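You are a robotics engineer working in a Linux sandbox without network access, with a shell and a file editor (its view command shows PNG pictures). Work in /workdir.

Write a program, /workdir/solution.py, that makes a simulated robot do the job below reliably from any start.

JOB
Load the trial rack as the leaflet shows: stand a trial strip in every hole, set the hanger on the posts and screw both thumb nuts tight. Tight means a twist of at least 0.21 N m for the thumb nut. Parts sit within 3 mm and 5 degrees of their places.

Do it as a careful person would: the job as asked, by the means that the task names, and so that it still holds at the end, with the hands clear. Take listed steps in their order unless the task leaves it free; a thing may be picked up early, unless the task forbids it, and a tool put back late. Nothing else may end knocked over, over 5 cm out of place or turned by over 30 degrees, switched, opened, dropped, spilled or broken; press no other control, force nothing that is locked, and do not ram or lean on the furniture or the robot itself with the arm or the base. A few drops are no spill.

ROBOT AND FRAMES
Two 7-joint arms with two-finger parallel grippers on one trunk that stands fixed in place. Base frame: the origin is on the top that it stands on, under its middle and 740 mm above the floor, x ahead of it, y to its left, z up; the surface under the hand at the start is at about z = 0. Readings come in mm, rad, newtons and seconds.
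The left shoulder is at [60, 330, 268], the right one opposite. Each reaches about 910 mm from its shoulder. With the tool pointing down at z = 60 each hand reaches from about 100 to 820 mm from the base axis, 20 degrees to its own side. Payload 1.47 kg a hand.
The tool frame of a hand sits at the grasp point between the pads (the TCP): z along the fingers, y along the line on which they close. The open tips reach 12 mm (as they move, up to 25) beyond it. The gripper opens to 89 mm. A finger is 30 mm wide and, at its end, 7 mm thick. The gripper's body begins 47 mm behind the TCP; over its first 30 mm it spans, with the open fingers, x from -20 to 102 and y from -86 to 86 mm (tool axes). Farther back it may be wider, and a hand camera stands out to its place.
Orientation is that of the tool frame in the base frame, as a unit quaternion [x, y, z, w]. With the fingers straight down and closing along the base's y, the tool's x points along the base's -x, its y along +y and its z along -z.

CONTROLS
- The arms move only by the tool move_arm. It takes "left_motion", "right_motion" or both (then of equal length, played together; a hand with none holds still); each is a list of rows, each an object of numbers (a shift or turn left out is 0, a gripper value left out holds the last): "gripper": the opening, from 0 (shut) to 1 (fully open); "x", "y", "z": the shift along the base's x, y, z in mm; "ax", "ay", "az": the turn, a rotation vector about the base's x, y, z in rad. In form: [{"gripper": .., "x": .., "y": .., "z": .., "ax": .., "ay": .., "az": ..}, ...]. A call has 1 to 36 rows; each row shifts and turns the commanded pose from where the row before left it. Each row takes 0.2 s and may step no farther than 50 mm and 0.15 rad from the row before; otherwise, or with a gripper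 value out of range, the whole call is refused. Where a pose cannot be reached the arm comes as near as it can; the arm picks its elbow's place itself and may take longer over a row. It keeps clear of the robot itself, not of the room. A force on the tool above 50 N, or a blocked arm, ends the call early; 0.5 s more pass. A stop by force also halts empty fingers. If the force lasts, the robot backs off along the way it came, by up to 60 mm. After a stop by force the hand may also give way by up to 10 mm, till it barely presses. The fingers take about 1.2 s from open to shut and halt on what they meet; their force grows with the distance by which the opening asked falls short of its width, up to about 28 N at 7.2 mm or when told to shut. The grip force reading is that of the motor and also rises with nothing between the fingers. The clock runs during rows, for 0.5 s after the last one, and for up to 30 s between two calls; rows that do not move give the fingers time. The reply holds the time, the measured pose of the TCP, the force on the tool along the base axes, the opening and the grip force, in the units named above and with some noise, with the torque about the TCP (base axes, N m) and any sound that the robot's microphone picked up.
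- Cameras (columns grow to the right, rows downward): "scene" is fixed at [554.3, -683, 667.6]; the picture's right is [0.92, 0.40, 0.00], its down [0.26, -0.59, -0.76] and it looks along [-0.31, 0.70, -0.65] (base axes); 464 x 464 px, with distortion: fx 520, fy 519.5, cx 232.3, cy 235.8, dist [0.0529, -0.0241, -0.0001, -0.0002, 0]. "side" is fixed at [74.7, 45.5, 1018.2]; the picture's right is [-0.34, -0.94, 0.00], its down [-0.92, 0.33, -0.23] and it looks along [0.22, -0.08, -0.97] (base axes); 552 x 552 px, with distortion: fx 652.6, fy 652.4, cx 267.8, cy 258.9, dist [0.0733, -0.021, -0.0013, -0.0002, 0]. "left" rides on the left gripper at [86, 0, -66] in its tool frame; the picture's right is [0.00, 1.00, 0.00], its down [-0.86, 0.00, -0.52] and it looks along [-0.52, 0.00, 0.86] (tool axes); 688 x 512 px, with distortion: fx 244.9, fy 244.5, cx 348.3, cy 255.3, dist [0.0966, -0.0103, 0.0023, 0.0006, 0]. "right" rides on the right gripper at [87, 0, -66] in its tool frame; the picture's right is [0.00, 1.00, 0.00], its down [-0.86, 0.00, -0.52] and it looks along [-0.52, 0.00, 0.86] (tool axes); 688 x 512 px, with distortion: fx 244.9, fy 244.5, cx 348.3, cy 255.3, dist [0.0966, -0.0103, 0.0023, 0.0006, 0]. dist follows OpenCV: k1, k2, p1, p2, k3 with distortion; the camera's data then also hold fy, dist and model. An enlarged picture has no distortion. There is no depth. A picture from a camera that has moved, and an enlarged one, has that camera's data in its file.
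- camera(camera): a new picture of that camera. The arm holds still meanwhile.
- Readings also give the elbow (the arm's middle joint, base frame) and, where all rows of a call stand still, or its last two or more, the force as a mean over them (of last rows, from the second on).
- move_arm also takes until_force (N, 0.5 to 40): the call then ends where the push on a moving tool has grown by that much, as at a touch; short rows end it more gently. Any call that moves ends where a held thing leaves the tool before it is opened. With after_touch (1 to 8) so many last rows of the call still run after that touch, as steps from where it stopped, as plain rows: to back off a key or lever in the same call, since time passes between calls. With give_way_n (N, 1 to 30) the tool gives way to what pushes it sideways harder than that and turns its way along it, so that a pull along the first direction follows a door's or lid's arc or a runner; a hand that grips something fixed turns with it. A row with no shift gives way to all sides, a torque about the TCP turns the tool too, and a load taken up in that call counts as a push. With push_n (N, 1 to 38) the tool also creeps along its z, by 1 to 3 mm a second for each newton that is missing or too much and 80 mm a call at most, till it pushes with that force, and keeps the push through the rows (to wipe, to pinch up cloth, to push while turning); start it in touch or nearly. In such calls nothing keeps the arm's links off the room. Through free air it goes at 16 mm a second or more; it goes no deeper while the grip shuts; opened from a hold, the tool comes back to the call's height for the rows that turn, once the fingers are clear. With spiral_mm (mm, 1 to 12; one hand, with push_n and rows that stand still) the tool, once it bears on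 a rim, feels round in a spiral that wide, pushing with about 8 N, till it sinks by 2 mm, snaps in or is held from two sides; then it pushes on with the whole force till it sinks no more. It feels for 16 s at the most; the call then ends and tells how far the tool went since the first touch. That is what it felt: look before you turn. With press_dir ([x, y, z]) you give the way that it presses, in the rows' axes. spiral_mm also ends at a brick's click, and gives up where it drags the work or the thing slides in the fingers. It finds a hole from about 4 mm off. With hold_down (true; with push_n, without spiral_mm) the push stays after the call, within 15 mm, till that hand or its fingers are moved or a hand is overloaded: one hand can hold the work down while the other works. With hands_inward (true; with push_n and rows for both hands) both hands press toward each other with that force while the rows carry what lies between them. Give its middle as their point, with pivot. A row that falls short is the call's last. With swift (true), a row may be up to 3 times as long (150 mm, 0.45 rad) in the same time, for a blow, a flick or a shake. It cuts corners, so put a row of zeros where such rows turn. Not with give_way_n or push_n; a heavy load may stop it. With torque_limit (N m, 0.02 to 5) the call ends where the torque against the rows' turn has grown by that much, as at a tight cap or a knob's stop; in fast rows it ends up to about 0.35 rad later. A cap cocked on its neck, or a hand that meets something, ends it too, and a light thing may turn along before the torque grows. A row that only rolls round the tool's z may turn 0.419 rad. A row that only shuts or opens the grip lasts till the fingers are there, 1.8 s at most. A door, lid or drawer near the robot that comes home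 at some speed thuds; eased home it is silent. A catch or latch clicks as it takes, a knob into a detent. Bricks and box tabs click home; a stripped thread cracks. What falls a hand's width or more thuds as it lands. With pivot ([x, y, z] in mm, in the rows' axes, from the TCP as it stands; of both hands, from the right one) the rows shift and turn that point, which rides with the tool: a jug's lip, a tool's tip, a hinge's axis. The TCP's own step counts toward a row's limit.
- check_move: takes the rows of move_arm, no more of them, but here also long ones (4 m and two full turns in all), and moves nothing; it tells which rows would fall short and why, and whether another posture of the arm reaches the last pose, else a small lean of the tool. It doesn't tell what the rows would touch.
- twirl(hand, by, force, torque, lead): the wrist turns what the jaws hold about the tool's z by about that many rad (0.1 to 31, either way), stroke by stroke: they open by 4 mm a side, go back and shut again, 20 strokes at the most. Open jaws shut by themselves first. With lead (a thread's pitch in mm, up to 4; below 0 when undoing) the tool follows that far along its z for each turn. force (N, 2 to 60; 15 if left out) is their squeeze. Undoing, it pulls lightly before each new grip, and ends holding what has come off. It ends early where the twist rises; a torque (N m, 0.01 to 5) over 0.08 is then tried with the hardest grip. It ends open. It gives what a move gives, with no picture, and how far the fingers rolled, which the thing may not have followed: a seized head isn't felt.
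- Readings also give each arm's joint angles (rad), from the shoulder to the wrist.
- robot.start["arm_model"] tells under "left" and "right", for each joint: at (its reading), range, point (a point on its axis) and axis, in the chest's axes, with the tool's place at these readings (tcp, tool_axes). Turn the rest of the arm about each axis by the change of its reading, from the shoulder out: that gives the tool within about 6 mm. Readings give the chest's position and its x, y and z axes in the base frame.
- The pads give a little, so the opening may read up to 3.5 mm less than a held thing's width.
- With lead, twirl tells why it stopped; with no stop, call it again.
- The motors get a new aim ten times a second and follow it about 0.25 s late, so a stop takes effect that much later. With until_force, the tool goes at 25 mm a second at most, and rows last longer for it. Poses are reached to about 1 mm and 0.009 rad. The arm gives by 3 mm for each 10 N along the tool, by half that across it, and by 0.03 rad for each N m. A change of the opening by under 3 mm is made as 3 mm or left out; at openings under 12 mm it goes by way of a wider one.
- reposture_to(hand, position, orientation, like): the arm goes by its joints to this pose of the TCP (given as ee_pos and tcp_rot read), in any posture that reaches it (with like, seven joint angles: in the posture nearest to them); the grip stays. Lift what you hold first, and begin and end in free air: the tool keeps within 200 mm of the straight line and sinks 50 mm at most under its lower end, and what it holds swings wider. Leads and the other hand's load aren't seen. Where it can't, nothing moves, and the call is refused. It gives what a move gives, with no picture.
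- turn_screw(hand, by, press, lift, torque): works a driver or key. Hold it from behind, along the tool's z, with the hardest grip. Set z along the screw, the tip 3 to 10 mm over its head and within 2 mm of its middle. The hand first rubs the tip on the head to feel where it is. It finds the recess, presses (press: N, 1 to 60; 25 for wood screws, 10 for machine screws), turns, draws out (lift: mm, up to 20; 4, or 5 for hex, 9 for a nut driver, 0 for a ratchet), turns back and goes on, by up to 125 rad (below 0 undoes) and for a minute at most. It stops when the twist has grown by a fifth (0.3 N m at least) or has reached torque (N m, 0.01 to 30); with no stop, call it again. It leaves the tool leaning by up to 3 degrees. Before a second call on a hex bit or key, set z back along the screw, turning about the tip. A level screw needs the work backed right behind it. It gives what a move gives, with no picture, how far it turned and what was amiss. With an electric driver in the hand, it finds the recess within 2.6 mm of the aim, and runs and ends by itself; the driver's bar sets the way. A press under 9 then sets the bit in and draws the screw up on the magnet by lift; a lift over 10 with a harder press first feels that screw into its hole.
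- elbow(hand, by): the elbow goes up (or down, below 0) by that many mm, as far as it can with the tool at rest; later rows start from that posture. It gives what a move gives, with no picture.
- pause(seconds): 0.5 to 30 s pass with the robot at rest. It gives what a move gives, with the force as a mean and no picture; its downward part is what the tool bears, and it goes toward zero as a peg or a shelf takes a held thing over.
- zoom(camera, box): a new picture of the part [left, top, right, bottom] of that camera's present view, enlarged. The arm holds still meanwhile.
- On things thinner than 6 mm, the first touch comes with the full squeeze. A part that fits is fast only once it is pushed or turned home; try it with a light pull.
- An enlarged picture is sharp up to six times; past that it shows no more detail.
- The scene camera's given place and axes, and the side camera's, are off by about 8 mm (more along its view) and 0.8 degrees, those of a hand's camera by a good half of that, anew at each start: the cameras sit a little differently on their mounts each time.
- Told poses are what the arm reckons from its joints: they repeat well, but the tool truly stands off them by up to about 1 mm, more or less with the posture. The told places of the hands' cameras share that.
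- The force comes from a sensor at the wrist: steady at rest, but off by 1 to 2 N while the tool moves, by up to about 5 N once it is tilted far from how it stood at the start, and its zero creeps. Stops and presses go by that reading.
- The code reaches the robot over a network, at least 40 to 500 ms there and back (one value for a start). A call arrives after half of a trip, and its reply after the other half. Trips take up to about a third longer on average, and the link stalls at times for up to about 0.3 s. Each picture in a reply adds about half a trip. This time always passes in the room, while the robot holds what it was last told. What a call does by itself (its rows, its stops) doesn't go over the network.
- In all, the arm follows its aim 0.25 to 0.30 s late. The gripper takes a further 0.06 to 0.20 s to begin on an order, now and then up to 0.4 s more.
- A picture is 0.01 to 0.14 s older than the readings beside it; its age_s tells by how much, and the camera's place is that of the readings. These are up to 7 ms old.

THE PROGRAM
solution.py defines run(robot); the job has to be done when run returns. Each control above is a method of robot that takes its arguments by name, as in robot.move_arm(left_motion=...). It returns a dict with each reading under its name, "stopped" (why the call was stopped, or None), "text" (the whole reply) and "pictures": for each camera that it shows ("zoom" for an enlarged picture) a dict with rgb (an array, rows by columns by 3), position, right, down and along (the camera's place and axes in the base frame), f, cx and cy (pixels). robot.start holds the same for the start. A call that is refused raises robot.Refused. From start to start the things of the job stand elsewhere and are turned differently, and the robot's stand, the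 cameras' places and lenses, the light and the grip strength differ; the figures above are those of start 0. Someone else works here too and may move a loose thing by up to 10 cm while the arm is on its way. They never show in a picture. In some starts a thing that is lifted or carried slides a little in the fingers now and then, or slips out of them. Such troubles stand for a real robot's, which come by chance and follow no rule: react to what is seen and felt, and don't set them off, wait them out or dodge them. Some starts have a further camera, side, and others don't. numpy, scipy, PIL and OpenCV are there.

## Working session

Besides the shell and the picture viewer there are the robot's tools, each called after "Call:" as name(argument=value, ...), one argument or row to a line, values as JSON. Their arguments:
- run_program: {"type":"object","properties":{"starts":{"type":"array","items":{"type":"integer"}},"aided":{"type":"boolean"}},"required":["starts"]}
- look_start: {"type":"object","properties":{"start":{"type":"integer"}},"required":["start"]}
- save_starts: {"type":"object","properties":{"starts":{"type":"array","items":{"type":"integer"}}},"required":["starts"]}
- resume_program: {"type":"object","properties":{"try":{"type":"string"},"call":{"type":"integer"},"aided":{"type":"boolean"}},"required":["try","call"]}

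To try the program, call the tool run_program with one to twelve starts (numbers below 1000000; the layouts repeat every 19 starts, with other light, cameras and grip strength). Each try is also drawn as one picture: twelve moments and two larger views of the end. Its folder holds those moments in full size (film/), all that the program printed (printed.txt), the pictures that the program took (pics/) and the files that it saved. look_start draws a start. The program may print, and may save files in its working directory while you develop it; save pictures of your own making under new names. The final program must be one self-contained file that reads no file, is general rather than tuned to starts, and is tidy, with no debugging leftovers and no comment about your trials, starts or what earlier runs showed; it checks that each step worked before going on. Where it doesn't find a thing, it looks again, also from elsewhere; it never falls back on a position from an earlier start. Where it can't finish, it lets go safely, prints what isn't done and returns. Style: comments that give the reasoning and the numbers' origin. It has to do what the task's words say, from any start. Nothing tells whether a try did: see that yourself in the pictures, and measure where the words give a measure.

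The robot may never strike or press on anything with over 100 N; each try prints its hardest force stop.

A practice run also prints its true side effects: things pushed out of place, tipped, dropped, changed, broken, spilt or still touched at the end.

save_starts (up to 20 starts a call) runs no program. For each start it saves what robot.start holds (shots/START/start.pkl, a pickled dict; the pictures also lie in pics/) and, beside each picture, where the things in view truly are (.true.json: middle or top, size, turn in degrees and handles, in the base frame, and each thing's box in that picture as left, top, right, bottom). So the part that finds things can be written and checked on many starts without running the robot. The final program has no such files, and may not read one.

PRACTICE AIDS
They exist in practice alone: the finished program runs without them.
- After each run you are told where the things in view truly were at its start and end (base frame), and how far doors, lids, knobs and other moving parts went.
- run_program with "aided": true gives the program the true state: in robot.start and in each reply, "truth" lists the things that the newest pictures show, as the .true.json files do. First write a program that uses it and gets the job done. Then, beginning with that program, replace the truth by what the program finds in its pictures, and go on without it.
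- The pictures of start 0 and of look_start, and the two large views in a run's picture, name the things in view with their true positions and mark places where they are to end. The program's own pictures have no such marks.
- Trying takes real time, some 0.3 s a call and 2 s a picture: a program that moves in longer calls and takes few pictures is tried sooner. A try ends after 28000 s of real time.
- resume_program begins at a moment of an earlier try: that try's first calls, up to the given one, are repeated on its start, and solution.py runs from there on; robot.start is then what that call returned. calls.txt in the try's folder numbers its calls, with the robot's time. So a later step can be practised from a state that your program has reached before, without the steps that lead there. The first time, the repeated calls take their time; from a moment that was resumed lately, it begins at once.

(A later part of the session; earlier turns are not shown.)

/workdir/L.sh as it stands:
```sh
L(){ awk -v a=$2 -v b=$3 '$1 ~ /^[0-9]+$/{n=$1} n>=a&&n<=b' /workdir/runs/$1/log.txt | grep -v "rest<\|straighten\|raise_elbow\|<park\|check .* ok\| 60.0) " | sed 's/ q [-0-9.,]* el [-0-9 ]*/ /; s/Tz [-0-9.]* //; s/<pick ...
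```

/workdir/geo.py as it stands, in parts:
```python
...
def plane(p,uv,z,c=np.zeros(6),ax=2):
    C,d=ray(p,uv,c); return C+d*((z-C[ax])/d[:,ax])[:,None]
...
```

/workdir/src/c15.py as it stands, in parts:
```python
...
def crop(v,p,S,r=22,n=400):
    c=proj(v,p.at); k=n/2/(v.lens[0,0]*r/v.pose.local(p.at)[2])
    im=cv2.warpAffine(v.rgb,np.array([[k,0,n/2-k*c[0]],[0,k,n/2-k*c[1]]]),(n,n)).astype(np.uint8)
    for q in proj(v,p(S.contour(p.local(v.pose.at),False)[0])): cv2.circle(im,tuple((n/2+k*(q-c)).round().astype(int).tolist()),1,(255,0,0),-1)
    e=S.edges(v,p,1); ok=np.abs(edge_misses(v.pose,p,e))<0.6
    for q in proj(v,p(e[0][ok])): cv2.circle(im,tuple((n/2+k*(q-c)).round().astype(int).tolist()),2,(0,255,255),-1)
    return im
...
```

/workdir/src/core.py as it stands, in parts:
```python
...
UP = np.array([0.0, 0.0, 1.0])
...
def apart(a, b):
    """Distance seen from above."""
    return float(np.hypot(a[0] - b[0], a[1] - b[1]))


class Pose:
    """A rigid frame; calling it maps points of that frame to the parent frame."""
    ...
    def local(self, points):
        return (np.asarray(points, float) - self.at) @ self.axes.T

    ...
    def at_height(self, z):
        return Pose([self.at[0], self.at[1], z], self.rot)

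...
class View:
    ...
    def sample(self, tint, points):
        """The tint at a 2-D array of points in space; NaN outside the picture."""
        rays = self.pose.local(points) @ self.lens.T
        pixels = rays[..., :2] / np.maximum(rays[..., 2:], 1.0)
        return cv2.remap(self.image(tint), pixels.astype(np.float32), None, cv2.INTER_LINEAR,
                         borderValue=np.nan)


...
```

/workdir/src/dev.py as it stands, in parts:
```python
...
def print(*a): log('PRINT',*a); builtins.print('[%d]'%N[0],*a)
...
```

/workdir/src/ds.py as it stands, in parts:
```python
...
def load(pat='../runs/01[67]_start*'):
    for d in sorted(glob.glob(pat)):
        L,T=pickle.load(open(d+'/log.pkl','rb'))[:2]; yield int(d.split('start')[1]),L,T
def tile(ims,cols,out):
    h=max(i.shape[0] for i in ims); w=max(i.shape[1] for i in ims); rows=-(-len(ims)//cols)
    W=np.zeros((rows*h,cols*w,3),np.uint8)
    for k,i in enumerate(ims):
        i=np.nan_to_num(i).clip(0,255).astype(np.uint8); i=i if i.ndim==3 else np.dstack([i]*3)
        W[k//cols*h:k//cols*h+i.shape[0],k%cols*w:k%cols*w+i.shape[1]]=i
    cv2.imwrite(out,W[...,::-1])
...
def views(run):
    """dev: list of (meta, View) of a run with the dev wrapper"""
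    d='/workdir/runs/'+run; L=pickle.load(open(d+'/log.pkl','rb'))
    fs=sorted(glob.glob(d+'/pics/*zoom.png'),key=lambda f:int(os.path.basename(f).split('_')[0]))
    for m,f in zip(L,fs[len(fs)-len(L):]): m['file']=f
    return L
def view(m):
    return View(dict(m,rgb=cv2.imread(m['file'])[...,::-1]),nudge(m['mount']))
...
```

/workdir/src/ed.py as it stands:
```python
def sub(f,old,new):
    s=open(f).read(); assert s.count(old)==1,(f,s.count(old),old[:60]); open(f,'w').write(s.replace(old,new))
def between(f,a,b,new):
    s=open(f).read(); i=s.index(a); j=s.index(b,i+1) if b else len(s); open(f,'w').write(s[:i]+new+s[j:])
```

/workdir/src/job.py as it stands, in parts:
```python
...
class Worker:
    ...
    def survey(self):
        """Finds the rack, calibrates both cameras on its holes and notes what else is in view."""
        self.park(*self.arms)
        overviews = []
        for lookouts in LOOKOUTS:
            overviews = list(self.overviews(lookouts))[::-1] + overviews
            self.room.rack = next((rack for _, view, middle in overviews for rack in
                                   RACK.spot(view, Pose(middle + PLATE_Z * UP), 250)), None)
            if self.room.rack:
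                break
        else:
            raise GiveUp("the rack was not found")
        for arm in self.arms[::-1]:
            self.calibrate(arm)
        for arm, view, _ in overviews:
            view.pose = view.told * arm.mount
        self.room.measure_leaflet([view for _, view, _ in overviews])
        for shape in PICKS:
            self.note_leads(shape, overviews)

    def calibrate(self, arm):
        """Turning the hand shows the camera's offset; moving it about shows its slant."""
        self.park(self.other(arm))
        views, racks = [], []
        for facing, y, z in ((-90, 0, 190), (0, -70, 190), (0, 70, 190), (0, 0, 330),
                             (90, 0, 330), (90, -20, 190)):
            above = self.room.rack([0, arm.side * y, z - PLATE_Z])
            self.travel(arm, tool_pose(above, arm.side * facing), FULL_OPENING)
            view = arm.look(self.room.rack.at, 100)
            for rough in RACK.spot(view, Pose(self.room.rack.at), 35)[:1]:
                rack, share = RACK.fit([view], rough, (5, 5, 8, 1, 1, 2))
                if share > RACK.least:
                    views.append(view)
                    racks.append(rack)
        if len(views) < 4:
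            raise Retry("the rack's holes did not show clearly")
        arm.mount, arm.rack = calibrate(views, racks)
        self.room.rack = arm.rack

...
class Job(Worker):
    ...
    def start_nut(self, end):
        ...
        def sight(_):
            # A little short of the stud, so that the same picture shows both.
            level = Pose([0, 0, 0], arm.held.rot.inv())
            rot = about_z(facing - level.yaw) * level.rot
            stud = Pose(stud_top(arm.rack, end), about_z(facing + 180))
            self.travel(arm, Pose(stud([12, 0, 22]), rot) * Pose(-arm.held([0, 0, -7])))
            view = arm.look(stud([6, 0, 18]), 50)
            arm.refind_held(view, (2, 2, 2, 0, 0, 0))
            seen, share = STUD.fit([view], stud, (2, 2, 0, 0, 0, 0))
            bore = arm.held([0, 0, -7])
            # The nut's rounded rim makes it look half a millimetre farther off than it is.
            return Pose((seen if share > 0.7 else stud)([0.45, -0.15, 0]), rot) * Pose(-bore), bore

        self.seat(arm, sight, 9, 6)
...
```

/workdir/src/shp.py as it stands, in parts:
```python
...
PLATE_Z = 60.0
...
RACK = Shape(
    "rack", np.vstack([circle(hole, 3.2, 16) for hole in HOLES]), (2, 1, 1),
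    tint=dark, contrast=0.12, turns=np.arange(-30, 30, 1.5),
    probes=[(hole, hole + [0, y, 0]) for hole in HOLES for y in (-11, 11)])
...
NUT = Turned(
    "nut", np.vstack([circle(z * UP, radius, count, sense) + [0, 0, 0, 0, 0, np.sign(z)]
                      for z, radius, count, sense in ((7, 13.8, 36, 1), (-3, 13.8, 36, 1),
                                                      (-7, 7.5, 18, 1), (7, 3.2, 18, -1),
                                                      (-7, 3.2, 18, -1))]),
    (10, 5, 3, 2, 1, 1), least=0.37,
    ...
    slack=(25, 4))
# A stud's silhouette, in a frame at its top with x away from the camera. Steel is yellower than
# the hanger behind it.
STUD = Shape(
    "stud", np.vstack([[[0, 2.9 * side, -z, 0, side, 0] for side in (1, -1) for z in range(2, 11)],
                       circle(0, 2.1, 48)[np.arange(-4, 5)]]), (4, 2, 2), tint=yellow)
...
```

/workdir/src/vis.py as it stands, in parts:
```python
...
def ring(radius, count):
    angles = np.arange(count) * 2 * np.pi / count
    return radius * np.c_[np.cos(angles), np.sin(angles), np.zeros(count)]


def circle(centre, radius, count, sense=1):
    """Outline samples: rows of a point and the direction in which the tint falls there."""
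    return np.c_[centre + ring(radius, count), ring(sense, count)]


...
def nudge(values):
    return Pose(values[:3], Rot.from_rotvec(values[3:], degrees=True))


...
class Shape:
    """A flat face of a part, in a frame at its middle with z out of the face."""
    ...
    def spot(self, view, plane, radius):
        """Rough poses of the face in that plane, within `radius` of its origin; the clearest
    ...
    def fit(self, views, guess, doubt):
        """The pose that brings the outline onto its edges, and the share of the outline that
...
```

```bash
cd /workdir; for d in runs/031_*; do echo -n "$d: "; awk '/settle.*start_nut|sink<seat<start_nut|move<seat<start_nut/{ if ($0 ~ /move<seat<start_nut/) n++ } /grip<start_nut/{printf "%d ", (n+1)/2; n=0} /fit stud/{printf "[%s] ", $NF}' $d/log.txt; echo; done; cd src; cat > c17.py <<'E'
from c15 import *
D=pickle.load(open('studs.pkl','rb'))
sides=[[0, 2.9 * side, -z, 0, side, 0] for side in (1, -1) for z in range(2, 11)]
S2=Shape('s',np.vstack([sides,circle(0,2.1,48)[np.arange(-4,5)]]),(4,2,2,1,1),tint=yellow)
S3=Shape('s',np.vstack([sides,circle(0,2.1,24)]),(1,1,1),tint=yellow,slack=(3,3))
S4=Shape('s',np.vstack([sides,circle(0,2.1,24)]),(1,1,1),tint=yellow,slack=(1,1))
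R=[];ims=[]
for n,m,s in D:
    s=nudge(s); v=view(m)
    p,q=STUD.fit([v],s,(2,2,0,0,0,0)); p2,q2=S2.fit([v],s,(2,2,0,0,0,0)); p3,q3=S3.fit([v],s,(2,2,0,0,0,0)); p4,q4=S4.fit([v],p,(2,2,0,0,0,0))
    R.append(np.r_[s.local(p.at)[:2],q,p.local(p2.at)[:2],q2,p.local(p3.at)[:2],q3,p.local(p4.at)[:2],q4])
    if np.abs(R[-1][[3,4,6,7,9,10]]).max()>0.6: print(n,R[-1]); ims+=[cv2.resize(crop(v,x,S,9),(200,200)) for x,S in((p,STUD),(p2,S2),(p3,S3),(p4,S4))]
R=np.array(R); print(len(R)); print(np.median(R,0)); print(R.std(0)); print(R.min(0))
tile(ims[:48],8,'../v/m1.png')
E
python3 c17.py
```

```text
runs/031_start133: [1.00] 1 [1.00] 1 
runs/031_start134: [0.96] 1 [1.00] 1 
runs/031_start135: [1.00] 1 
runs/031_start136: [0.67] 1 [0.93] 1 
runs/031_start137: [0.67] 1 [1.00] 1 
runs/031_start138: [0.93] 1 [0.96] 1 
runs/031_start139: [0.93] 1 [0.67] [0.67] [0.67] [0.59] [0.67] 15 
runs/031_start141: [1.00] 1 [1.00] 1 
runs/031_start142: [1.00] 1 [1.00] 1 
runs/031_start146: [0.96] 1 [1.00] 1 
runs/031_start149: 
runs/031_start150: [0.93] 1 [1.00] 1 
024/49 [-0.25  0.44  0.7  -0.03 -0.69  0.67  0.34  0.1   0.52  0.35  0.09  0.52]
024/59 [ 0.34  1.76  0.67  0.29 -0.44  0.52  0.43 -0.74  0.48  0.44 -0.81  0.48]
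024/60 [-0.45 -0.28  0.85  0.22  0.62  0.44  0.36  0.01  0.57  0.38  0.01  0.52]
024/61 [ 0.64  0.33  1.    0.   -0.82  0.67  0.36  0.25  0.52  0.36  0.27  0.52]
025/89 [ 0.74  1.47  1.    0.24 -0.75  0.96  0.39 -0.61  0.9   0.4  -0.6   0.9 ]
030/86 [-0.63 -0.53  0.93  0.19  0.59  0.59  0.3   0.63  0.71  0.29  0.66  0.71]
030/95 [-0.31  0.07  0.37 -0.09 -0.82  0.67  0.23  0.05  0.55  0.22  0.03  0.55]
030/98 [-0.46  0.34  1.    0.26 -0.63  0.81  0.4  -0.64  0.83  0.4  -0.64  0.83]
027/99 [-0.51  1.02  0.67  0.39 -0.42  0.81  0.54 -0.6   0.76  0.53 -0.63  0.74]
030/131 [ 0.14  0.08  1.    0.08 -0.61  0.93  0.18 -0.29  0.9   0.2  -0.31  0.9 ]
031/136 [-0.25  0.64  0.67  0.38 -0.22  0.33 -3.33  0.95  0.5   0.42 -0.3   0.57]
031/137 [-0.3   0.69  1.    0.19 -0.67  0.67  0.25 -0.64  0.62  0.24 -0.63  0.62]
031/138 [-0.24  0.02  0.93  0.18  0.97  0.59  0.3   0.12  0.55  0.3   0.12  0.55]
031/139 [-0.31  0.83  0.93  0.18 -0.62  0.63  0.26 -0.6   0.76  0.25 -0.59  0.76]
031/139 [-0.27  2.77  0.67  0.5  -0.62  0.44  0.64 -1.48  0.76  0.68 -1.33  0.71]
031/141 [ 0.56  0.65  1.    0.27 -0.26  0.85 -3.97 -0.49  0.55  0.27 -0.05  0.86]
031/146 [ 0.19  1.37  1.    0.26 -0.82  0.96  0.45 -0.66  0.93  0.46 -0.63  0.9 ]
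88
[-0.17  0.28  1.    0.18 -0.11  0.7   0.3  -0.01  0.74  0.3  -0.01  0.74]
[0.57 0.65 0.14 0.09 0.36 0.19 0.6  0.33 0.13 0.12 0.31 0.13]
[-1.52 -0.81  0.33 -0.09 -0.82  0.33 -3.97 -1.48  0.48  0.02 -1.33  0.48]
```

View /workdir/v/m1.png

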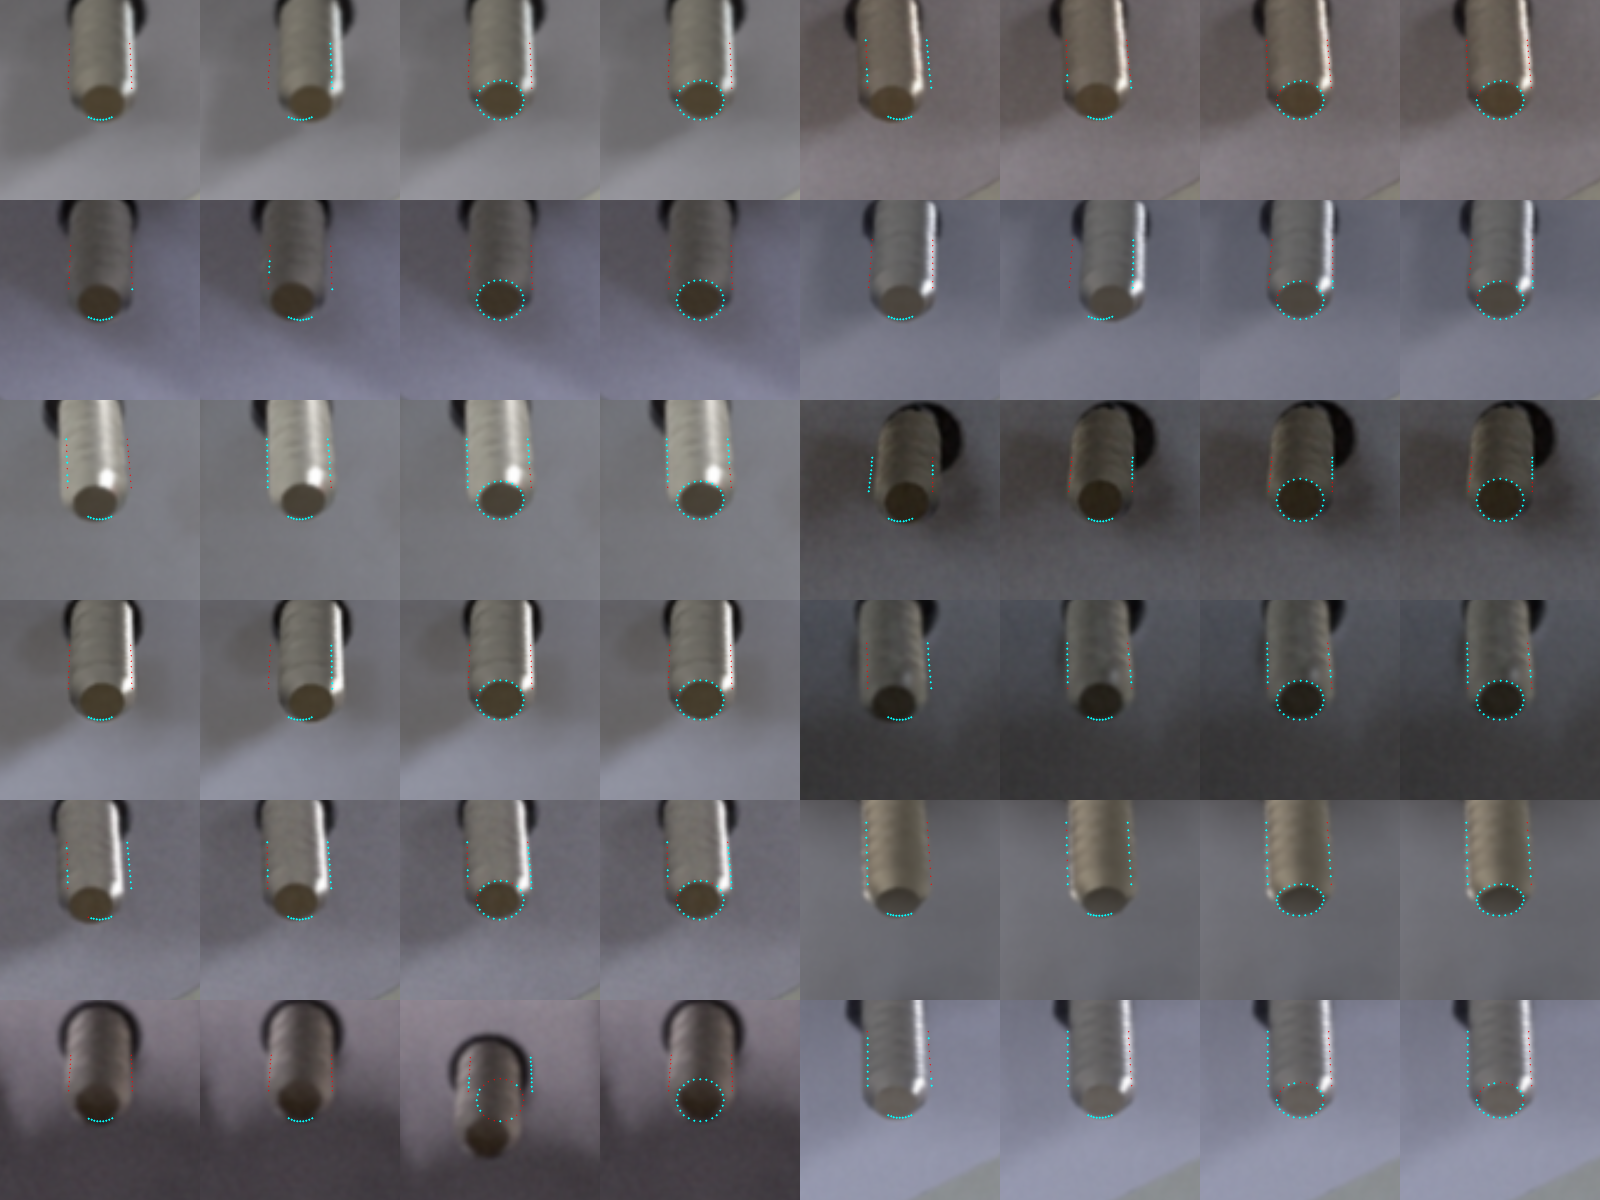

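```bash
cd /workdir/src; mkdir -p bak31; cp core.py vis.py shp.py arm.py room.py job.py bak31/; cat > e1.py <<'E'
from ed import *
between('shp.py',"# A stud's silhouette","\n\ndef calibrate",'''# A stud, in a frame at its top with x away from the camera. Its silhouette is yellower than the
# hanger behind it, but highlights shift that by up to a millimetre; its flat end then sets it right.
STUD_SIDES = [[0, 2.9 * side, -z, 0, side, 0] for side in (1, -1) for z in range(2, 11)]
STUD = Shape("stud", np.vstack([STUD_SIDES, circle(0, 2.1, 48)[np.arange(-4, 5)]]), (4, 2, 2),
             tint=yellow)
STUD_END = Shape("stud", np.vstack([STUD_SIDES, circle(0, 2.1, 24)]), (1, 1, 1), slack=(1, 1))


def spot_rack(view, near, radius):
    """The rack's rough pose, or None. Before it is calibrated, a camera's height can be so far
    off that the holes only match in a higher or lower plane."""
    planes = (Pose(near).at_height(PLATE_Z + lift) for lift in (0, 8, -8, 16, -16))
    return next((rack for plane in planes for rack in RACK.spot(view, plane, radius)), None)
''')
sub('job.py','''            self.room.rack = next((rack for _, view, middle in overviews for rack in
                                   RACK.spot(view, Pose(middle + PLATE_Z * UP), 250)), None)
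            if self.room.rack:
                break
''','''            racks = (spot_rack(view, middle, 250) for _, view, middle in overviews)
            if rack := next(filter(None, racks), None):
                self.room.rack = rack.at_height(PLATE_Z)
                break
''')
sub('job.py','''            for rough in RACK.spot(view, Pose(self.room.rack.at), 35)[:1]:
''','''            if rough := spot_rack(view, self.room.rack.at, 40):
''')
sub('job.py','''            seen, share = STUD.fit([view], stud, (2, 2, 0, 0, 0, 0))
            bore = arm.held([0, 0, -7])
            # The nut's rounded rim makes it look half a millimetre farther off than it is.
            return Pose((seen if share > 0.7 else stud)([0.45, -0.15, 0]), rot) * Pose(-bore), bore
''','''            for shape in STUD, STUD_END:
                stud, _ = shape.fit([view], stud, (2, 2, 0, 0, 0, 0))
            bore = arm.held([0, 0, -7])
            return Pose(stud.at, rot) * Pose(-bore), bore
''')
E
python3 e1.py
cat > c18.py <<'E'
from c15 import *
R=[]
for d in sorted(glob.glob('../runs/02[4-9]_*')+glob.glob('../runs/03*_*')):
    try: L=views(d[8:])
    except Exception: continue
    for m in L:
        if not isinstance(m,dict) or 'find_nut' not in m.get('tag','') or m.get('rack') is None or not m.get('truth'): continue
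        rack=nudge(m['rack']); tool=nudge(m['tool']); e=np.sign(rack.local(tool.at)[1]); stud=rack([0,e*93,70])
        T=[t for t in m['truth'] if 'nut' in t['name'] and apart(t['centre'],stud)<8]
        v=view(m); p,s=NUT.fit([v],Pose(stud-5*UP),(2,2,3,0,0,0))
        a=v.sample(yellow,np.array([stud+ring(r,12) for r in(8,24)])); c=np.nanmedian(a[0])-np.nanmedian(a[1]); c2=np.nanmin(a[0])-np.nanmedian(a[1])
        R.append((bool(T),c,c2,s,apart(p.at,stud),p.at[2]-(T[0]['centre'][2] if T else 0),T[0]['centre'][2] if T else 0))
        if not T or s<0.4 or abs(R[-1][5])>1.5: print(d[8:],np.array(R[-1]))
R=np.array(R); P=R[R[:,0]>0]; print(len(P),P.min(0),P.max(0),P.mean(0),P.std(0))
E
python3 c18.py
```

```text
024_start65 [  0.    -0.02  -0.04   0.17   4.21 131.04   0.  ]
024_start65 [  0.    -0.02  -0.05   0.1    9.49 135.28   0.  ]
025_start81 [  0.    -0.    -0.01   0.17   4.01 130.18   0.  ]
025_start83 [  0.    -0.02  -0.09   0.15   7.84 127.97   0.  ]
025_start83 [  0.    -0.02  -0.06   0.08   8.17 126.27   0.  ]
025_start83 [  0.    -0.01  -0.05   0.14   8.69 127.56   0.  ]
025_start83 [  0.    -0.01  -0.05   0.07   8.57 126.66   0.  ]
025_start83 [  0.    -0.01  -0.08   0.18   8.57 136.84   0.  ]
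025_start83 [  0.    -0.02  -0.06   0.1    7.69 129.45   0.  ]
025_start88 [  0.    -0.02  -0.08   0.13   7.09 133.84   0.  ]
025_start89 [  0.    -0.01  -0.08   0.1    8.63 129.85   0.  ]
025_start89 [  0.    -0.    -0.06   0.1    5.6  129.56   0.  ]
025_start89 [  0.    -0.    -0.01   0.1    8.18 130.05   0.  ]
025_start91 [  0.    -0.01  -0.01   0.07   8.7  127.23   0.  ]
027_start122 [  0.    -0.01  -0.08   0.21   5.14 129.95   0.  ]
027_start122 [  0.    -0.01  -0.08   0.2    5.44 129.81   0.  ]
027_start122 [  0.    -0.01  -0.1    0.24   6.91 128.08   0.  ]
027_start122 [  0.    -0.02  -0.15   0.24   5.07 130.11   0.  ]
027_start122 [  0.    -0.01  -0.11   0.25   4.72 131.57   0.  ]
027_start130 [  0.    -0.    -0.05   0.12   6.07 131.6    0.  ]
027_start130 [  0.    -0.01  -0.02   0.1    6.23 129.86   0.  ]
027_start130 [  0.    -0.    -0.05   0.11   6.84 129.41   0.  ]
027_start131 [  0.    -0.03  -0.09   0.18   5.8  131.76   0.  ]
027_start131 [  0.    -0.03  -0.08   0.15   5.8  129.99   0.  ]
027_start131 [  0.    -0.03  -0.1    0.1    5.18 130.5    0.  ]
027_start131 [  0.    -0.03  -0.09   0.1    4.59 132.08   0.  ]
027_start131 [  0.    -0.03  -0.1    0.15   4.54 132.65   0.  ]
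027_start131 [  0.    -0.03  -0.1    0.1    5.   131.34   0.  ]
027_start131 [  0.    -0.03  -0.08   0.16   4.81 133.31   0.  ]
027_start131 [  0.    -0.04  -0.1    0.16   4.19 132.37   0.  ]
027_start97 [  0.    -0.02  -0.03   0.1    8.57 127.67   0.  ]
027_start97 [  0.    -0.02  -0.03   0.18   9.57 126.86   0.  ]
027_start97 [  0.    -0.02  -0.03   0.14   9.18 124.81   0.  ]
027_start99 [  0.    -0.    -0.02   0.07   8.27 133.96   0.  ]
027_start99 [  0.    -0.    -0.02   0.09   7.86 133.72   0.  ]
027_start99 [  0.    -0.    -0.01   0.07   8.61 132.7    0.  ]
027_start99 [  0.    -0.    -0.01   0.06   8.91 131.35   0.  ]
029_start122 [  0.    -0.03  -0.06   0.29   5.05 130.15   0.  ]
030_start122 [  0.    -0.01  -0.05   0.25   5.86 131.19   0.  ]
030_start122 [  0.    -0.01  -0.02   0.1    9.06 127.82   0.  ]
030_start122 [  0.    -0.01  -0.04   0.23   4.63 132.89   0.  ]
030_start122 [  0.     0.01  -0.01   0.22   3.57 133.3    0.  ]
030_start122 [  0.    -0.01  -0.02   0.29   5.19 129.52   0.  ]
030_start122 [  0.    -0.01  -0.02   0.31   5.36 128.91   0.  ]
030_start122 [  0.    -0.01  -0.03   0.25   4.64 130.7    0.  ]
030_start122 [  0.    -0.01  -0.02   0.3    4.16 134.06   0.  ]
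030_start123 [  0.    -0.01  -0.03   0.24   4.3  132.02   0.  ]
030_start123 [  0.    -0.01  -0.05   0.21   6.12 128.35   0.  ]
030_start123 [  0.    -0.01  -0.08   0.22   5.51 129.5    0.  ]
030_start123 [  0.    -0.01  -0.04   0.2    5.88 129.21   0.  ]
030_start125 [  0.    -0.03  -0.04   0.09   4.96 129.74   0.  ]
030_start125 [  0.    -0.01  -0.02   0.12   4.81 130.94   0.  ]
030_start125 [  0.    -0.02  -0.05   0.15   5.42 130.25   0.  ]
030_start125 [  0.    -0.01  -0.02   0.14   5.46 130.88   0.  ]
030_start125 [  0.    -0.    -0.02   0.13   4.48 130.72   0.  ]
030_start125 [  0.    -0.02  -0.06   0.17   5.12 131.06   0.  ]
030_start125 [  0.    -0.01  -0.02   0.13   4.88 132.3    0.  ]
030_start125 [  0.    -0.01  -0.01   0.13   4.71 130.1    0.  ]
030_start125 [  0.    -0.02  -0.09   0.14   5.07 130.25   0.  ]
030_start125 [  0.    -0.01  -0.02   0.16   5.64 129.77   0.  ]
030_start125 [  0.    -0.01  -0.03   0.11   5.45 129.05   0.  ]
030_start125 [  0.    -0.02  -0.05   0.15   5.75 130.48   0.  ]
030_start125 [  0.    -0.01  -0.03   0.16   5.12 129.38   0.  ]
030_start130 [  0.     0.    -0.     0.1    6.84 129.65   0.  ]
030_start130 [  0.    -0.    -0.02   0.12   6.48 129.36   0.  ]
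030_start130 [  0.     0.    -0.     0.14   6.24 131.35   0.  ]
030_start130 [  0.    -0.    -0.02   0.22   6.6  128.53   0.  ]
030_start130 [  0.    -0.01  -0.03   0.25   6.25 128.43   0.  ]
030_start130 [  0.    -0.01  -0.02   0.29   7.66 127.07   0.  ]
030_start131 [  0.    -0.01  -0.02   0.15   5.48 129.37   0.  ]
030_start131 [  0.    -0.02  -0.04   0.17   4.48 132.41   0.  ]
030_start131 [  0.    -0.02  -0.04   0.17   5.48 130.3    0.  ]
030_start131 [  0.    -0.02  -0.04   0.14   5.87 128.68   0.  ]
030_start77 [  0.    -0.01  -0.02   0.15   4.03 132.04   0.  ]
030_start77 [  0.    -0.01  -0.04   0.13   5.22 129.97   0.  ]
030_start77 [  0.    -0.01  -0.07   0.16   5.36 128.49   0.  ]
030_start77 [  0.    -0.01  -0.04   0.14   4.69 130.27   0.  ]
030_start77 [  0.    -0.01  -0.03   0.15   6.22 129.84   0.  ]
030_start83 [  0.    -0.    -0.07   0.1   10.   130.01   0.  ]
030_start83 [  0.    -0.03  -0.05   0.11   7.87 129.     0.  ]
030_start83 [  0.    -0.03  -0.05   0.15   6.24 136.49   0.  ]
030_start86 [  0.    -0.03  -0.04   0.2    4.41 131.77   0.  ]
030_start86 [  0.    -0.02  -0.15   0.11   8.4  135.55   0.  ]
030_start86 [  0.    -0.02  -0.09   0.13   9.5  134.86   0.  ]
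030_start86 [  0.    -0.01  -0.03   0.13   9.19 130.32   0.  ]
030_start89 [  0.    -0.01  -0.02   0.16   5.26 129.3    0.  ]
030_start95 [  0.    -0.03  -0.07   0.11   8.5  133.47   0.  ]
030_start95 [  0.    -0.03  -0.05   0.09   8.55 130.71   0.  ]
030_start95 [  0.    -0.04  -0.07   0.19   5.37 130.68   0.  ]
030_start95 [  0.    -0.03  -0.05   0.11   9.06 129.63   0.  ]
030_start95 [  0.    -0.03  -0.05   0.11   8.73 131.08   0.  ]
030_start95 [  0.    -0.03  -0.06   0.25   4.57 128.91   0.  ]
030_start97 [  0.    -0.02  -0.02   0.21   5.35 130.28   0.  ]
030_start97 [  0.    -0.02  -0.04   0.17   4.55 132.34   0.  ]
030_start97 [  0.    -0.02  -0.04   0.23   5.   127.71   0.  ]
030_start97 [  0.    -0.03  -0.05   0.25   4.97 130.64   0.  ]
030_start97 [  0.    -0.04  -0.07   0.24   5.23 129.09   0.  ]
030_start97 [  0.    -0.03  -0.05   0.19   4.48 130.83   0.  ]
030_start97 [  0.    -0.02  -0.04   0.23   5.05 128.57   0.  ]
030_start97 [  0.    -0.04  -0.05   0.29   4.75 132.56   0.  ]
030_start97 [  0.    -0.03  -0.06   0.25   4.73 128.04   0.  ]
030_start97 [  0.    -0.03  -0.07   0.26   5.1  129.98   0.  ]
030_start97 [  0.    -0.02  -0.04   0.22   5.35 130.28   0.  ]
030_start97 [  0.    -0.03  -0.05   0.17   5.24 129.66   0.  ]
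030_start97 [  0.    -0.03  -0.07   0.19   4.27 131.83   0.  ]
030_start98 [  0.    -0.01  -0.02   0.2    4.42 132.17   0.  ]
030_start98 [  0.    -0.02  -0.05   0.1    5.64 130.62   0.  ]
030_start98 [  0.    -0.03  -0.07   0.11   7.   128.42   0.  ]
030_start98 [  0.    -0.02  -0.05   0.17   5.78 130.66   0.  ]
030_start98 [  0.    -0.02  -0.04   0.19   4.81 131.66   0.  ]
031_start133 [  1.     1.23   1.19   0.4    1.09   0.38 122.  ]
031_start135 [  0.    -0.    -0.04   0.15   5.41 131.96   0.  ]
031_start142 [  0.    -0.01  -0.02   0.1    7.33 133.8    0.  ]
031_start150 [  1.     1.21   1.17   0.31   1.34  -0.22 124.  ]
031_start150 [  1.     1.21   1.17   0.31   1.13  -0.11 124.  ]
031_start150 [  1.     1.23   1.2    0.3    1.33  -0.38 124.  ]
031_start150 [  1.     1.23   1.19   0.32   1.36  -0.27 124.  ]
031_start150 [  1.     1.24   1.18   0.32   1.3   -0.23 124.  ]
031_start150 [  1.     1.25   1.2    0.32   1.23  -0.46 124.  ]
031_start150 [  1.     1.21   1.15   0.32   1.28  -0.41 124.  ]
031_start150 [  1.     1.22   1.17   0.32   1.26  -0.18 124.  ]
270 [  1.     0.78   0.53   0.3    0.02  -0.97 122.  ] [  1.     1.44   1.33   0.58   2.33   0.95 128.  ] [  1.     1.21   1.15   0.48   0.84   0.03 126.07] [0.   0.09 0.12 0.04 0.47 0.36 2.73]
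```

```bash
cd /workdir; grep "tighten" runs/031_start150/log.txt | grep -v "rest<\|check\|park" | sed 's/ q [-0-9.,]* el [-0-9 ]*/ /; s/  */ /g; s/<tighten//' | cut -c1-190 | sed -n '1,8p;26,100p'
```

```text
752 1206 R move<travel<find_nut [305.2 23.5 209.6] 85.1 [-0. -0.2] F 1.4 -0.3 -0.8 Tz 0.02 op 35.5 
754 ZOOM 86 right look<find_nut
755 1211 R move [305.3 23.2 179. ] -149.3 [-0.4 -0.1] F 1.6 -0.3 -0.8 Tz 0.02 op 35.5 
756 1213 R feel [305.2 22.9 144.4] -150.0 [ 0.1 -0.2] F 1.2 -0.2 -0.8 Tz 0.02 op 35.5 
758 1215 R grip [305.1 23.2 144.7] -150.0 [ 0.1 -0.2] F 1.0 1.0 -0.4 Tz 0.01 op 26.1 
759 1222 R turn [305.2 22.5 144. ] -40.6 [-0.2 0.2] F 0.7 -2.9 0.0 Tz 0.06 op 26.1 
760 1224 R grip [305.3 23.4 143.8] -40.1 [-0.2 0.2] F 1.3 -0.6 -1.1 Tz 0.02 op 36.7 
761 1226 R turn [305.4 22.5 143.8] -149.6 [ 0.2 -0.3] F 1.5 -0.7 -1.1 Tz 0.02 op 36.7 
779 1291 R turn [304.5 22.5 143.4] -40.2 [0.1 0.1] F 1.5 0.3 -2.5 Tz 0.05 op 28.1 
780 1293 R grip [304.4 22.5 144.2] -40.2 [0.2 0.2] F 1.1 -0.2 -0.7 Tz 0.02 op 36.7 
781 1296 R turn [305. 22.4 143.9] -149.6 [ 0.2 -0.2] F 1.2 -0.6 -0.8 Tz 0.02 op 36.7 
782 1298 R grip [304.9 22.5 144. ] -149.6 [ 0.2 -0.2] F 1.2 -1.0 -0.4 Tz 0.0 op 26.1 
783 1307 R turn [304.3 22.8 143.4] -39.9 [0.3 0.1] F 1.2 0.1 -0.7 Tz 0.04 op 26.1 
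784 1309 R grip [304.3 22.6 144.3] -39.9 [0.2 0.2] F 1.1 -0.4 -1.0 Tz 0.03 op 37.1 
785 1312 R turn [304.7 22.6 144. ] -149.7 [ 0.3 -0.2] F 1.2 -0.4 -0.6 Tz 0.02 op 37.1 
786 1313 R grip [304.7 22.6 144. ] -149.7 [ 0.3 -0.2] F 1.2 -0.6 -0.4 Tz 0.04 op 28.1 
787 1320 R turn [304. 22.8 143.5] -39.7 [0.2 0.3] F 1.3 0.2 -0.8 Tz 0.01 op 28.1 
788 1322 R grip [304.6 22.5 143.7] -39.7 [0.2 0.3] F 1.3 -0.4 -0.8 Tz 0.02 op 36.7 
789 1325 R turn [304.4 22.7 144. ] -150.0 [ 0.3 -0.2] F 1.3 -0.6 -1.1 Tz 0.02 op 36.7 
790 1327 R grip [304.8 22.6 144. ] -150.0 [ 0.3 -0.2] F 0.9 0.0 -0.6 Tz 0.02 op 26.1 
791 1332 R turn [305.1 22.6 143.5] 25.7 [-0.3 0.2] F 0.7 -0.8 -0.9 Tz -0.05 op 26.1 STOP stopped in row 23 (right hand): the torque grew by the amount asked; the commanded pose is now the me
792 1333 R grip [305.1 22.7 143.5] 26.3 [-0.3 0.2] F 1.4 -0.4 -0.9 Tz 0.02 op 37.1 
793 1335 R turn [304.8 22.8 143.3] -149.7 [ 0.4 -0.1] F 1.2 -0.7 -0.9 Tz 0.01 op 37.1 
795 1338 R grip [305. 22.7 143.3] -150.2 [ 0.4 -0.1] F 1.8 -1.3 -0.8 Tz -0.07 op 26.5 
796 1339 R turn [305. 22.7 143.3] -153.9 [ 0.3 -0.3] F 1.8 -0.8 -0.9 Tz 0.13 op 26.1 
797 1340 R turn [305. 22.8 143.3] -157.7 [ 0.3 -0.3] F 1.3 -0.4 -0.8 Tz 0.1 op 26.1 
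798 1342 R turn [305. 22.8 143.3] -161.7 [ 0.3 -0.3] F 1.2 -0.8 -0.5 Tz 0.22 op 26.1 
799 1343 R turn [305. 22.8 143.3] -165.7 [ 0.2 -0.3] F 1.3 -1.0 -0.2 Tz 0.21 op 26.1 
800 1344 R turn [305. 22.9 143.3] -169.4 [ 0.1 -0.3] F 1.2 -1.0 -0.3 Tz 0.3 op 26.1 
801 1345 R turn [305.1 22.9 143.3] -173.2 [ 0.1 -0.5] F 1.7 -1.4 -0.6 Tz 0.32 op 26.1 
802 1346 R turn [305. 23. 143.3] -177.1 [ 0. -0.6] F 1.5 -0.8 -1.0 Tz 0.37 op 26.1 
803 1348 R grip [305.1 23. 143.3] -178.2 [0.2 0. ] F 1.0 -0.6 -1.0 Tz 0.02 op 37.1 
840 1410 L move<travel<find_nut [ 304.6 -165. 210.1] -89.2 [ 0.2 -0.1] F 0.1 0.0 -0.1 Tz -0.06 op 37.1 
842 ZOOM 93 left look<find_nut
843 1415 L move [ 304.5 -164.7 178.8] 39.9 [ 0. -0.1] F 0.1 0.3 -0.1 Tz -0.06 op 37.1 
844 1417 L feel [ 304.9 -164. 144.1] 39.8 [ 0. -0.1] F -0.2 -0.5 0.0 Tz -0.06 op 37.1 
846 1419 L settle [ 304. -166. 143.1] 39.9 [-0.2 -0.5] F -0.1 0.3 -0.4 Tz -0.06 op 37.1 
848 1421 L settle [ 303.4 -164.7 141.9] 39.9 [-0.1 -0.7] F 0.2 -0.1 -0.3 Tz -0.06 op 37.1 
850 1423 L settle [ 303.2 -164.7 141. ] 40.2 [ 0. -1.7] F 0.1 0.1 0.0 Tz -0.06 op 37.1 
851 1424 L grip [ 303.1 -164.7 141.2] 40.1 [ 0.1 -1.7] F -0.2 0.5 0.4 Tz -0.03 op 27.3 
852 1432 L turn [ 304.2 -164.5 140.4] 141.1 [1.3 0.4] F 1.3 -0.6 -0.2 Tz -0.03 op 25.7 
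853 1433 L grip [ 303.7 -164.4 141.2] 141.1 [1.3 0.4] F -0.2 -0.1 -0.4 Tz -0.06 op 36.7 
854 1436 L turn [ 303.7 -164.5 140.8] 40.2 [ 0.2 -1.5] F 0.2 0.0 0.0 Tz -0.06 op 36.7 
855 1438 L grip [ 303.2 -164.3 140.7] 40.1 [ 0.2 -1.5] F -1.0 1.1 0.2 Tz -0.04 op 27.3 
856 1448 L turn [ 303.5 -163.7 140.5] 141.2 [1.5 0.6] F -0.3 2.6 -0.3 Tz -0.04 op 26.1 
857 1450 L grip [ 303.9 -164.6 141.1] 141.2 [1.5 0.6] F 0.1 0.1 0.0 Tz -0.07 op 36.7 
858 1453 L turn [ 303.7 -164.2 140.5] 40.2 [-0. -1.6] F 0.2 0.8 -1.0 Tz -0.06 op 36.7 
859 1454 L grip [ 303.8 -163.9 140.9] 40.2 [-0.1 -1.5] F -1.0 2.2 -0.2 Tz -0.05 op 27.3 
860 1463 L turn [ 304.1 -164.1 140.4] 141.5 [1.4 0.2] F -0.1 -0.5 -0.2 Tz -0.08 op 25.7 
861 1465 L grip [ 303.7 -165.1 141. ] 141.5 [1.4 0.1] F -0.5 -0.2 -0.6 Tz -0.08 op 36.7 
862 1468 L turn [ 303.2 -164.7 140.7] 40.0 [-0.1 -1.4] F 0.1 -0.4 -0.3 Tz -0.06 op 36.7 
863 1470 L grip [ 303.3 -164.3 141. ] 40.0 [-0.1 -1.4] F -1.1 1.6 0.1 Tz -0.05 op 27.3 
864 1475 L turn [ 304.1 -164.6 140.5] -85.9 [-1. 0.6] F 0.6 1.4 -0.5 Tz -0.11 op 26.1 STOP stopped in row 16 (left hand): the torque grew by the amount asked; the commanded pose is now the m
865 1476 L grip [ 304. -164.6 140.6] -85.9 [-1.2 0.6] F -0.3 0.2 -0.7 Tz -0.06 op 36.7 
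866 1478 L turn [ 304. -164.5 140.4] 40.0 [ 0. -1.3] F 0.2 -0.1 -0.2 Tz -0.06 op 36.7 
868 1480 L grip [ 303.3 -164. 140.6] 39.8 [-0. -1.3] F -1.1 2.4 0.5 Tz -0.06 op 27.3 
869 1482 L turn [ 303.4 -164. 140.6] 36.1 [ 0.1 -1.2] F -2.4 2.0 0.6 Tz -0.04 op 27.3 
870 1483 L turn [ 303.5 -164. 140.5] 32.0 [ 0.2 -1.2] F -2.1 2.4 0.4 Tz -0.03 op 27.3 
871 1484 L turn [ 303.6 -164. 140.5] 28.1 [ 0.2 -1.1] F -2.1 2.2 0.0 Tz -0.03 op 26.9 
872 1485 L turn [ 303.7 -163.9 140.5] 23.9 [ 0.1 -1.1] F -0.8 2.5 0.5 Tz -0.03 op 26.9 
873 1487 L turn [ 303.7 -163.9 140.5] 19.9 [-0.1 -1.2] F -0.1 3.6 1.2 Tz -0.02 op 25.7 
874 1488 L turn [ 303.7 -163.8 140.5] 16.2 [-0.2 -1.1] F 0.2 2.8 0.7 Tz -0.04 op 25.7 
875 1489 L turn [ 303.7 -163.9 140.5] 12.1 [-0.1 -1.2] F -0.3 3.3 0.8 Tz -0.03 op 25.7 
876 1490 L turn [ 303.7 -163.9 140.5] 8.1 [-0.3 -1.2] F 0.1 4.2 0.5 Tz -0.04 op 25.7 
877 1492 L turn [ 303.7 -163.9 140.5] 4.0 [-0.3 -1. ] F -0.1 4.1 0.2 Tz -0.03 op 25.7 
878 1493 L turn [ 303.7 -163.9 140.5] -0.0 [-0.3 -1.1] F -0.5 3.8 0.7 Tz -0.02 op 25.7 
879 1494 L grip [ 303.6 -164.3 140.6] 0.0 [-0.9 -1. ] F 0.2 0.1 -0.4 Tz -0.06 op 36.7 
880 1497 L move<travel<find_nut [ 305. -164.4 211. ] -89.4 [-0.2 -0.1] F -0.4 0.5 -0.2 Tz -0.07 op 36.7 
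882 ZOOM 94 left look<find_nut
883 1502 L move [ 303.9 -166.3 177.8] 40.0 [-0. 0.4] F -0.5 0.3 -0.4 Tz -0.06 op 36.7 
884 1504 L feel [ 302.8 -165.3 144.1] 40.2 [-0.1 -0.1] F 0.1 -0.1 -0.6 Tz -0.06 op 36.7 
886 1506 L settle [ 303.7 -165.6 143. ] 40.2 [0.1 0.4] F -0.3 0.0 -0.4 Tz -0.07 op 36.7 
888 1508 L settle [ 303.8 -165.8 142. ] 40.3 [0.5 0.2] F -0.2 0.3 -0.1 Tz -0.07 op 36.7 
890 1510 L settle [ 303.8 -164.9 141. ] 40.3 [1.2 0.7] F -0.2 0.1 0.0 Tz -0.07 op 36.7 
891 1511 L grip [ 303.2 -165.1 140.9] 40.3 [1.3 0.8] F -1.7 1.3 -0.4 Tz -0.05 op 26.1 
892 1518 L turn [ 304.5 -163. 140.5] -124.5 [-0.5 -0.9] F -1.0 1.1 -0.2 Tz -0.1 op 26.1 STOP stopped in row 21 (left hand): the torque grew by the amount asked; the commanded pose is now the
893 1520 L grip [ 304.5 -163.1 140.5] -124.5 [-0.5 -0.9] F 0.1 0.0 -0.1 Tz -0.07 op 36.7 
894 1522 L turn [ 304.1 -162.7 140.5] 40.2 [0.6 1. ] F -0.3 0.3 -0.6 Tz -0.06 op 36.7 
896 1524 L grip [ 304.9 -163.3 140.9] 40.1 [0.6 0.8] F 0.3 -0.9 -0.2 Tz -0.06 op 27.7 
897 1525 L turn [ 304.9 -163.4 140.9] 36.3 [0.7 0.8] F 0.2 -0.5 -0.1 Tz -0.04 op 27.7 
898 1526 L turn [ 304.9 -163.5 140.9] 32.3 [0.7 0.8] F 1.9 -1.9 -0.6 Tz -0.04 op 27.7 
899 1528 L turn [ 304.9 -163.5 140.9] 28.4 [0.8 0.7] F 0.5 -0.6 -0.4 Tz -0.04 op 27.7 
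900 1529 L turn [ 304.7 -163.6 140.8] 24.2 [0.7 0.5] F 1.7 -1.6 -0.4 Tz -0.03 op 27.7 
```

```bash
cd /workdir; for f in runs/02[3-9]_*/log.txt runs/031_*/log.txt; do awk -v f=$f '/PRINT DROP/{d=1} /grip<pick_up<(start_nut|set_hanger)/{g=$0} /^[0-9]+ [0-9]+ [LR] move/{m=$0} /PRINT Trying again: the part slipped/{ if(!d){print f; print "  ",substr(g,1,90); print "  ",substr(m,1,100), substr(m,index(m,"STOP"),40)}; d=0}' $f; done | sed 's/  */ /g'
```

```text
runs/024_start57/log.txt
 191 343 R grip<pick_up<set_hanger [123.3 -46.6 87.9] -12.5 [ 0.2 -0. ] F 0.8 0.8 0.3 Tz 0
 192 345 R move<travel<sight<seat<set_hanger [139.3 -40. 239.7] 2.9 [ 0.1 -0.1] F 0.1 0.7 -0.2 Tz 0. STOP stopped in row 7 (right hand): the 
runs/025_start77/log.txt
 592 1094 R grip<pick_up<set_hanger [168.6 -39.4 87.3] -178.2 [-0.2 -0.1] F 0.3 -0.1 0.3 T
 593 1096 R move<travel<sight<seat<set_hanger [250.8 -20.4 242.1] -179.2 [-0. 0.2] F 0.3 -0.2 0.2 T STOP stopped in row 7 (right hand): the 
runs/025_start94/log.txt
 583 997 R grip<pick_up<set_hanger [181.7 -39.3 86.7] 158.4 [ 0. -0.6] F 0.7 -0.2 -0.1 Tz
 584 999 R move<travel<sight<seat<set_hanger [188.4 -35.6 240.4] 146.6 [-0. -0.1] F 0.6 -0.1 0.2 Tz STOP stopped in row 6 (right hand): the 
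runs/027_start130/log.txt
 677 1148 R grip<pick_up<start_nut [ 377.2 -178.4 26.6] -0.3 [ 0.5 -0.1] F -0.6 0.6 0.2 T
 678 1151 R move<travel<sight<seat<start_nut [ 330.3 -108.5 294.2] 39.0 [-0.3 -0.1] F -0.4 0.5 -0.3 STOP stopped in row 13 (right hand): the
runs/027_start130/log.txt
 714 1224 R grip<pick_up<start_nut [ 71.8 -210.9 29.1] 60.3 [-21.2 12.3] F 1.0 0.8 5.3 
 920 1477 R move<travel<sight<seat<start_nut [ 364. -176.1 311.6] 13.1 [-15. 0.9] F -0.4 -0.2 0. STOP stopped in row 14 (right hand): the
runs/027_start131/log.txt
 652 1078 R grip<pick_up<start_nut [ 69.9 -176.8 28.1] 60.0 [-12.5 7.2] F 0.4 0.0 5.5 
 653 1081 R move<travel<sight<seat<start_nut [213.9 -2.8 292.3] 75.6 [-14.3 3.6] F 0.1 0.7 -0.3 Tz STOP stopped in row 13 (right hand): the
runs/027_start97/log.txt
 707 1355 R grip<pick_up<start_nut [112.9 -84. 27.4] 19.7 [-0.3 -0.1] F -0.4 -0.7 1.0 Tz 
 708 1356 R move<travel<sight<seat<start_nut [112.7 -83.5 169.4] 19.7 [-0.1 -0. ] F -0.2 -0.7 0.1 Tz STOP stopped in row 4 (right hand): the 
runs/027_start99/log.txt
 758 1387 R grip<pick_up<start_nut [ 92.1 -154.8 27.5] 39.9 [-6.4 7.5] F -0.3 0.8 2.6 T
 759 1391 R move<travel<sight<seat<start_nut [314.4 -65.6 293.7] -23.0 [3.7 8. ] F -0.4 -0.4 -0.3 Tz STOP stopped in row 16 (right hand): the
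runs/031_start135/log.txt
 745 1514 L grip<pick_up<start_nut [223.4 104.8 27.3] 169.3 [ -1.9 -10. ] F 1.2 0.4 -0.6 T
 746 1519 L move<travel<sight<seat<start_nut [216.8 97.1 299.5] -119.0 [-3.4 -3.9] F 0.7 0.3 -0.3 Tz STOP stopped in row 17 (left hand): the 
```

```bash
cd /workdir/src; for f in core vis shp arm room job; do diff bak31/$f.py $f.py; done; ls ../runs | tail -2
```

```text
44,48c44,56
< # A stud's silhouette, in a frame at its top with x away from the camera. Steel is yellower than
< # the hanger behind it.
< STUD = Shape(
<     "stud", np.vstack([[[0, 2.9 * side, -z, 0, side, 0] for side in (1, -1) for z in range(2, 11)],
<                        circle(0, 2.1, 48)[np.arange(-4, 5)]]), (4, 2, 2), tint=yellow)
---
> # A stud, in a frame at its top with x away from the camera. Its silhouette is yellower than the
> # hanger behind it, but highlights shift that by up to a millimetre; its flat end then sets it right.
> STUD_SIDES = [[0, 2.9 * side, -z, 0, side, 0] for side in (1, -1) for z in range(2, 11)]
> STUD = Shape("stud", np.vstack([STUD_SIDES, circle(0, 2.1, 48)[np.arange(-4, 5)]]), (4, 2, 2),
>              tint=yellow)
> STUD_END = Shape("stud", np.vstack([STUD_SIDES, circle(0, 2.1, 24)]), (1, 1, 1), slack=(1, 1))
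> 
> 
> def spot_rack(view, near, radius):
>     """The rack's rough pose, or None. Before it is calibrated, a camera's height can be so far
>     off that the holes only match in a higher or lower plane."""
>     planes = (Pose(near).at_height(PLATE_Z + lift) for lift in (0, 8, -8, 16, -16))
>     return next((rack for plane in planes for rack in RACK.spot(view, plane, radius)), None)
180,182c180,182
<             self.room.rack = next((rack for _, view, middle in overviews for rack in
<                                    RACK.spot(view, Pose(middle + PLATE_Z * UP), 250)), None)
<             if self.room.rack:
---
>             racks = (spot_rack(view, middle, 250) for _, view, middle in overviews)
>             if rack := next(filter(None, racks), None):
>                 self.room.rack = rack.at_height(PLATE_Z)
203c203
<             for rough in RACK.spot(view, Pose(self.room.rack.at), 35)[:1]:
---
>             if rough := spot_rack(view, self.room.rack.at, 40):
550c550,551
<             seen, share = STUD.fit([view], stud, (2, 2, 0, 0, 0, 0))
---
>             for shape in STUD, STUD_END:
>                 stud, _ = shape.fit([view], stud, (2, 2, 0, 0, 0, 0))
552,553c553
<             # The nut's rounded rim makes it look half a millimetre farther off than it is.
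<             return Pose((seen if share > 0.7 else stud)([0.45, -0.15, 0]), rot) * Pose(-bore), bore
---
>             return Pose(stud.at, rot) * Pose(-bore), bore
031_start149
031_start150
```

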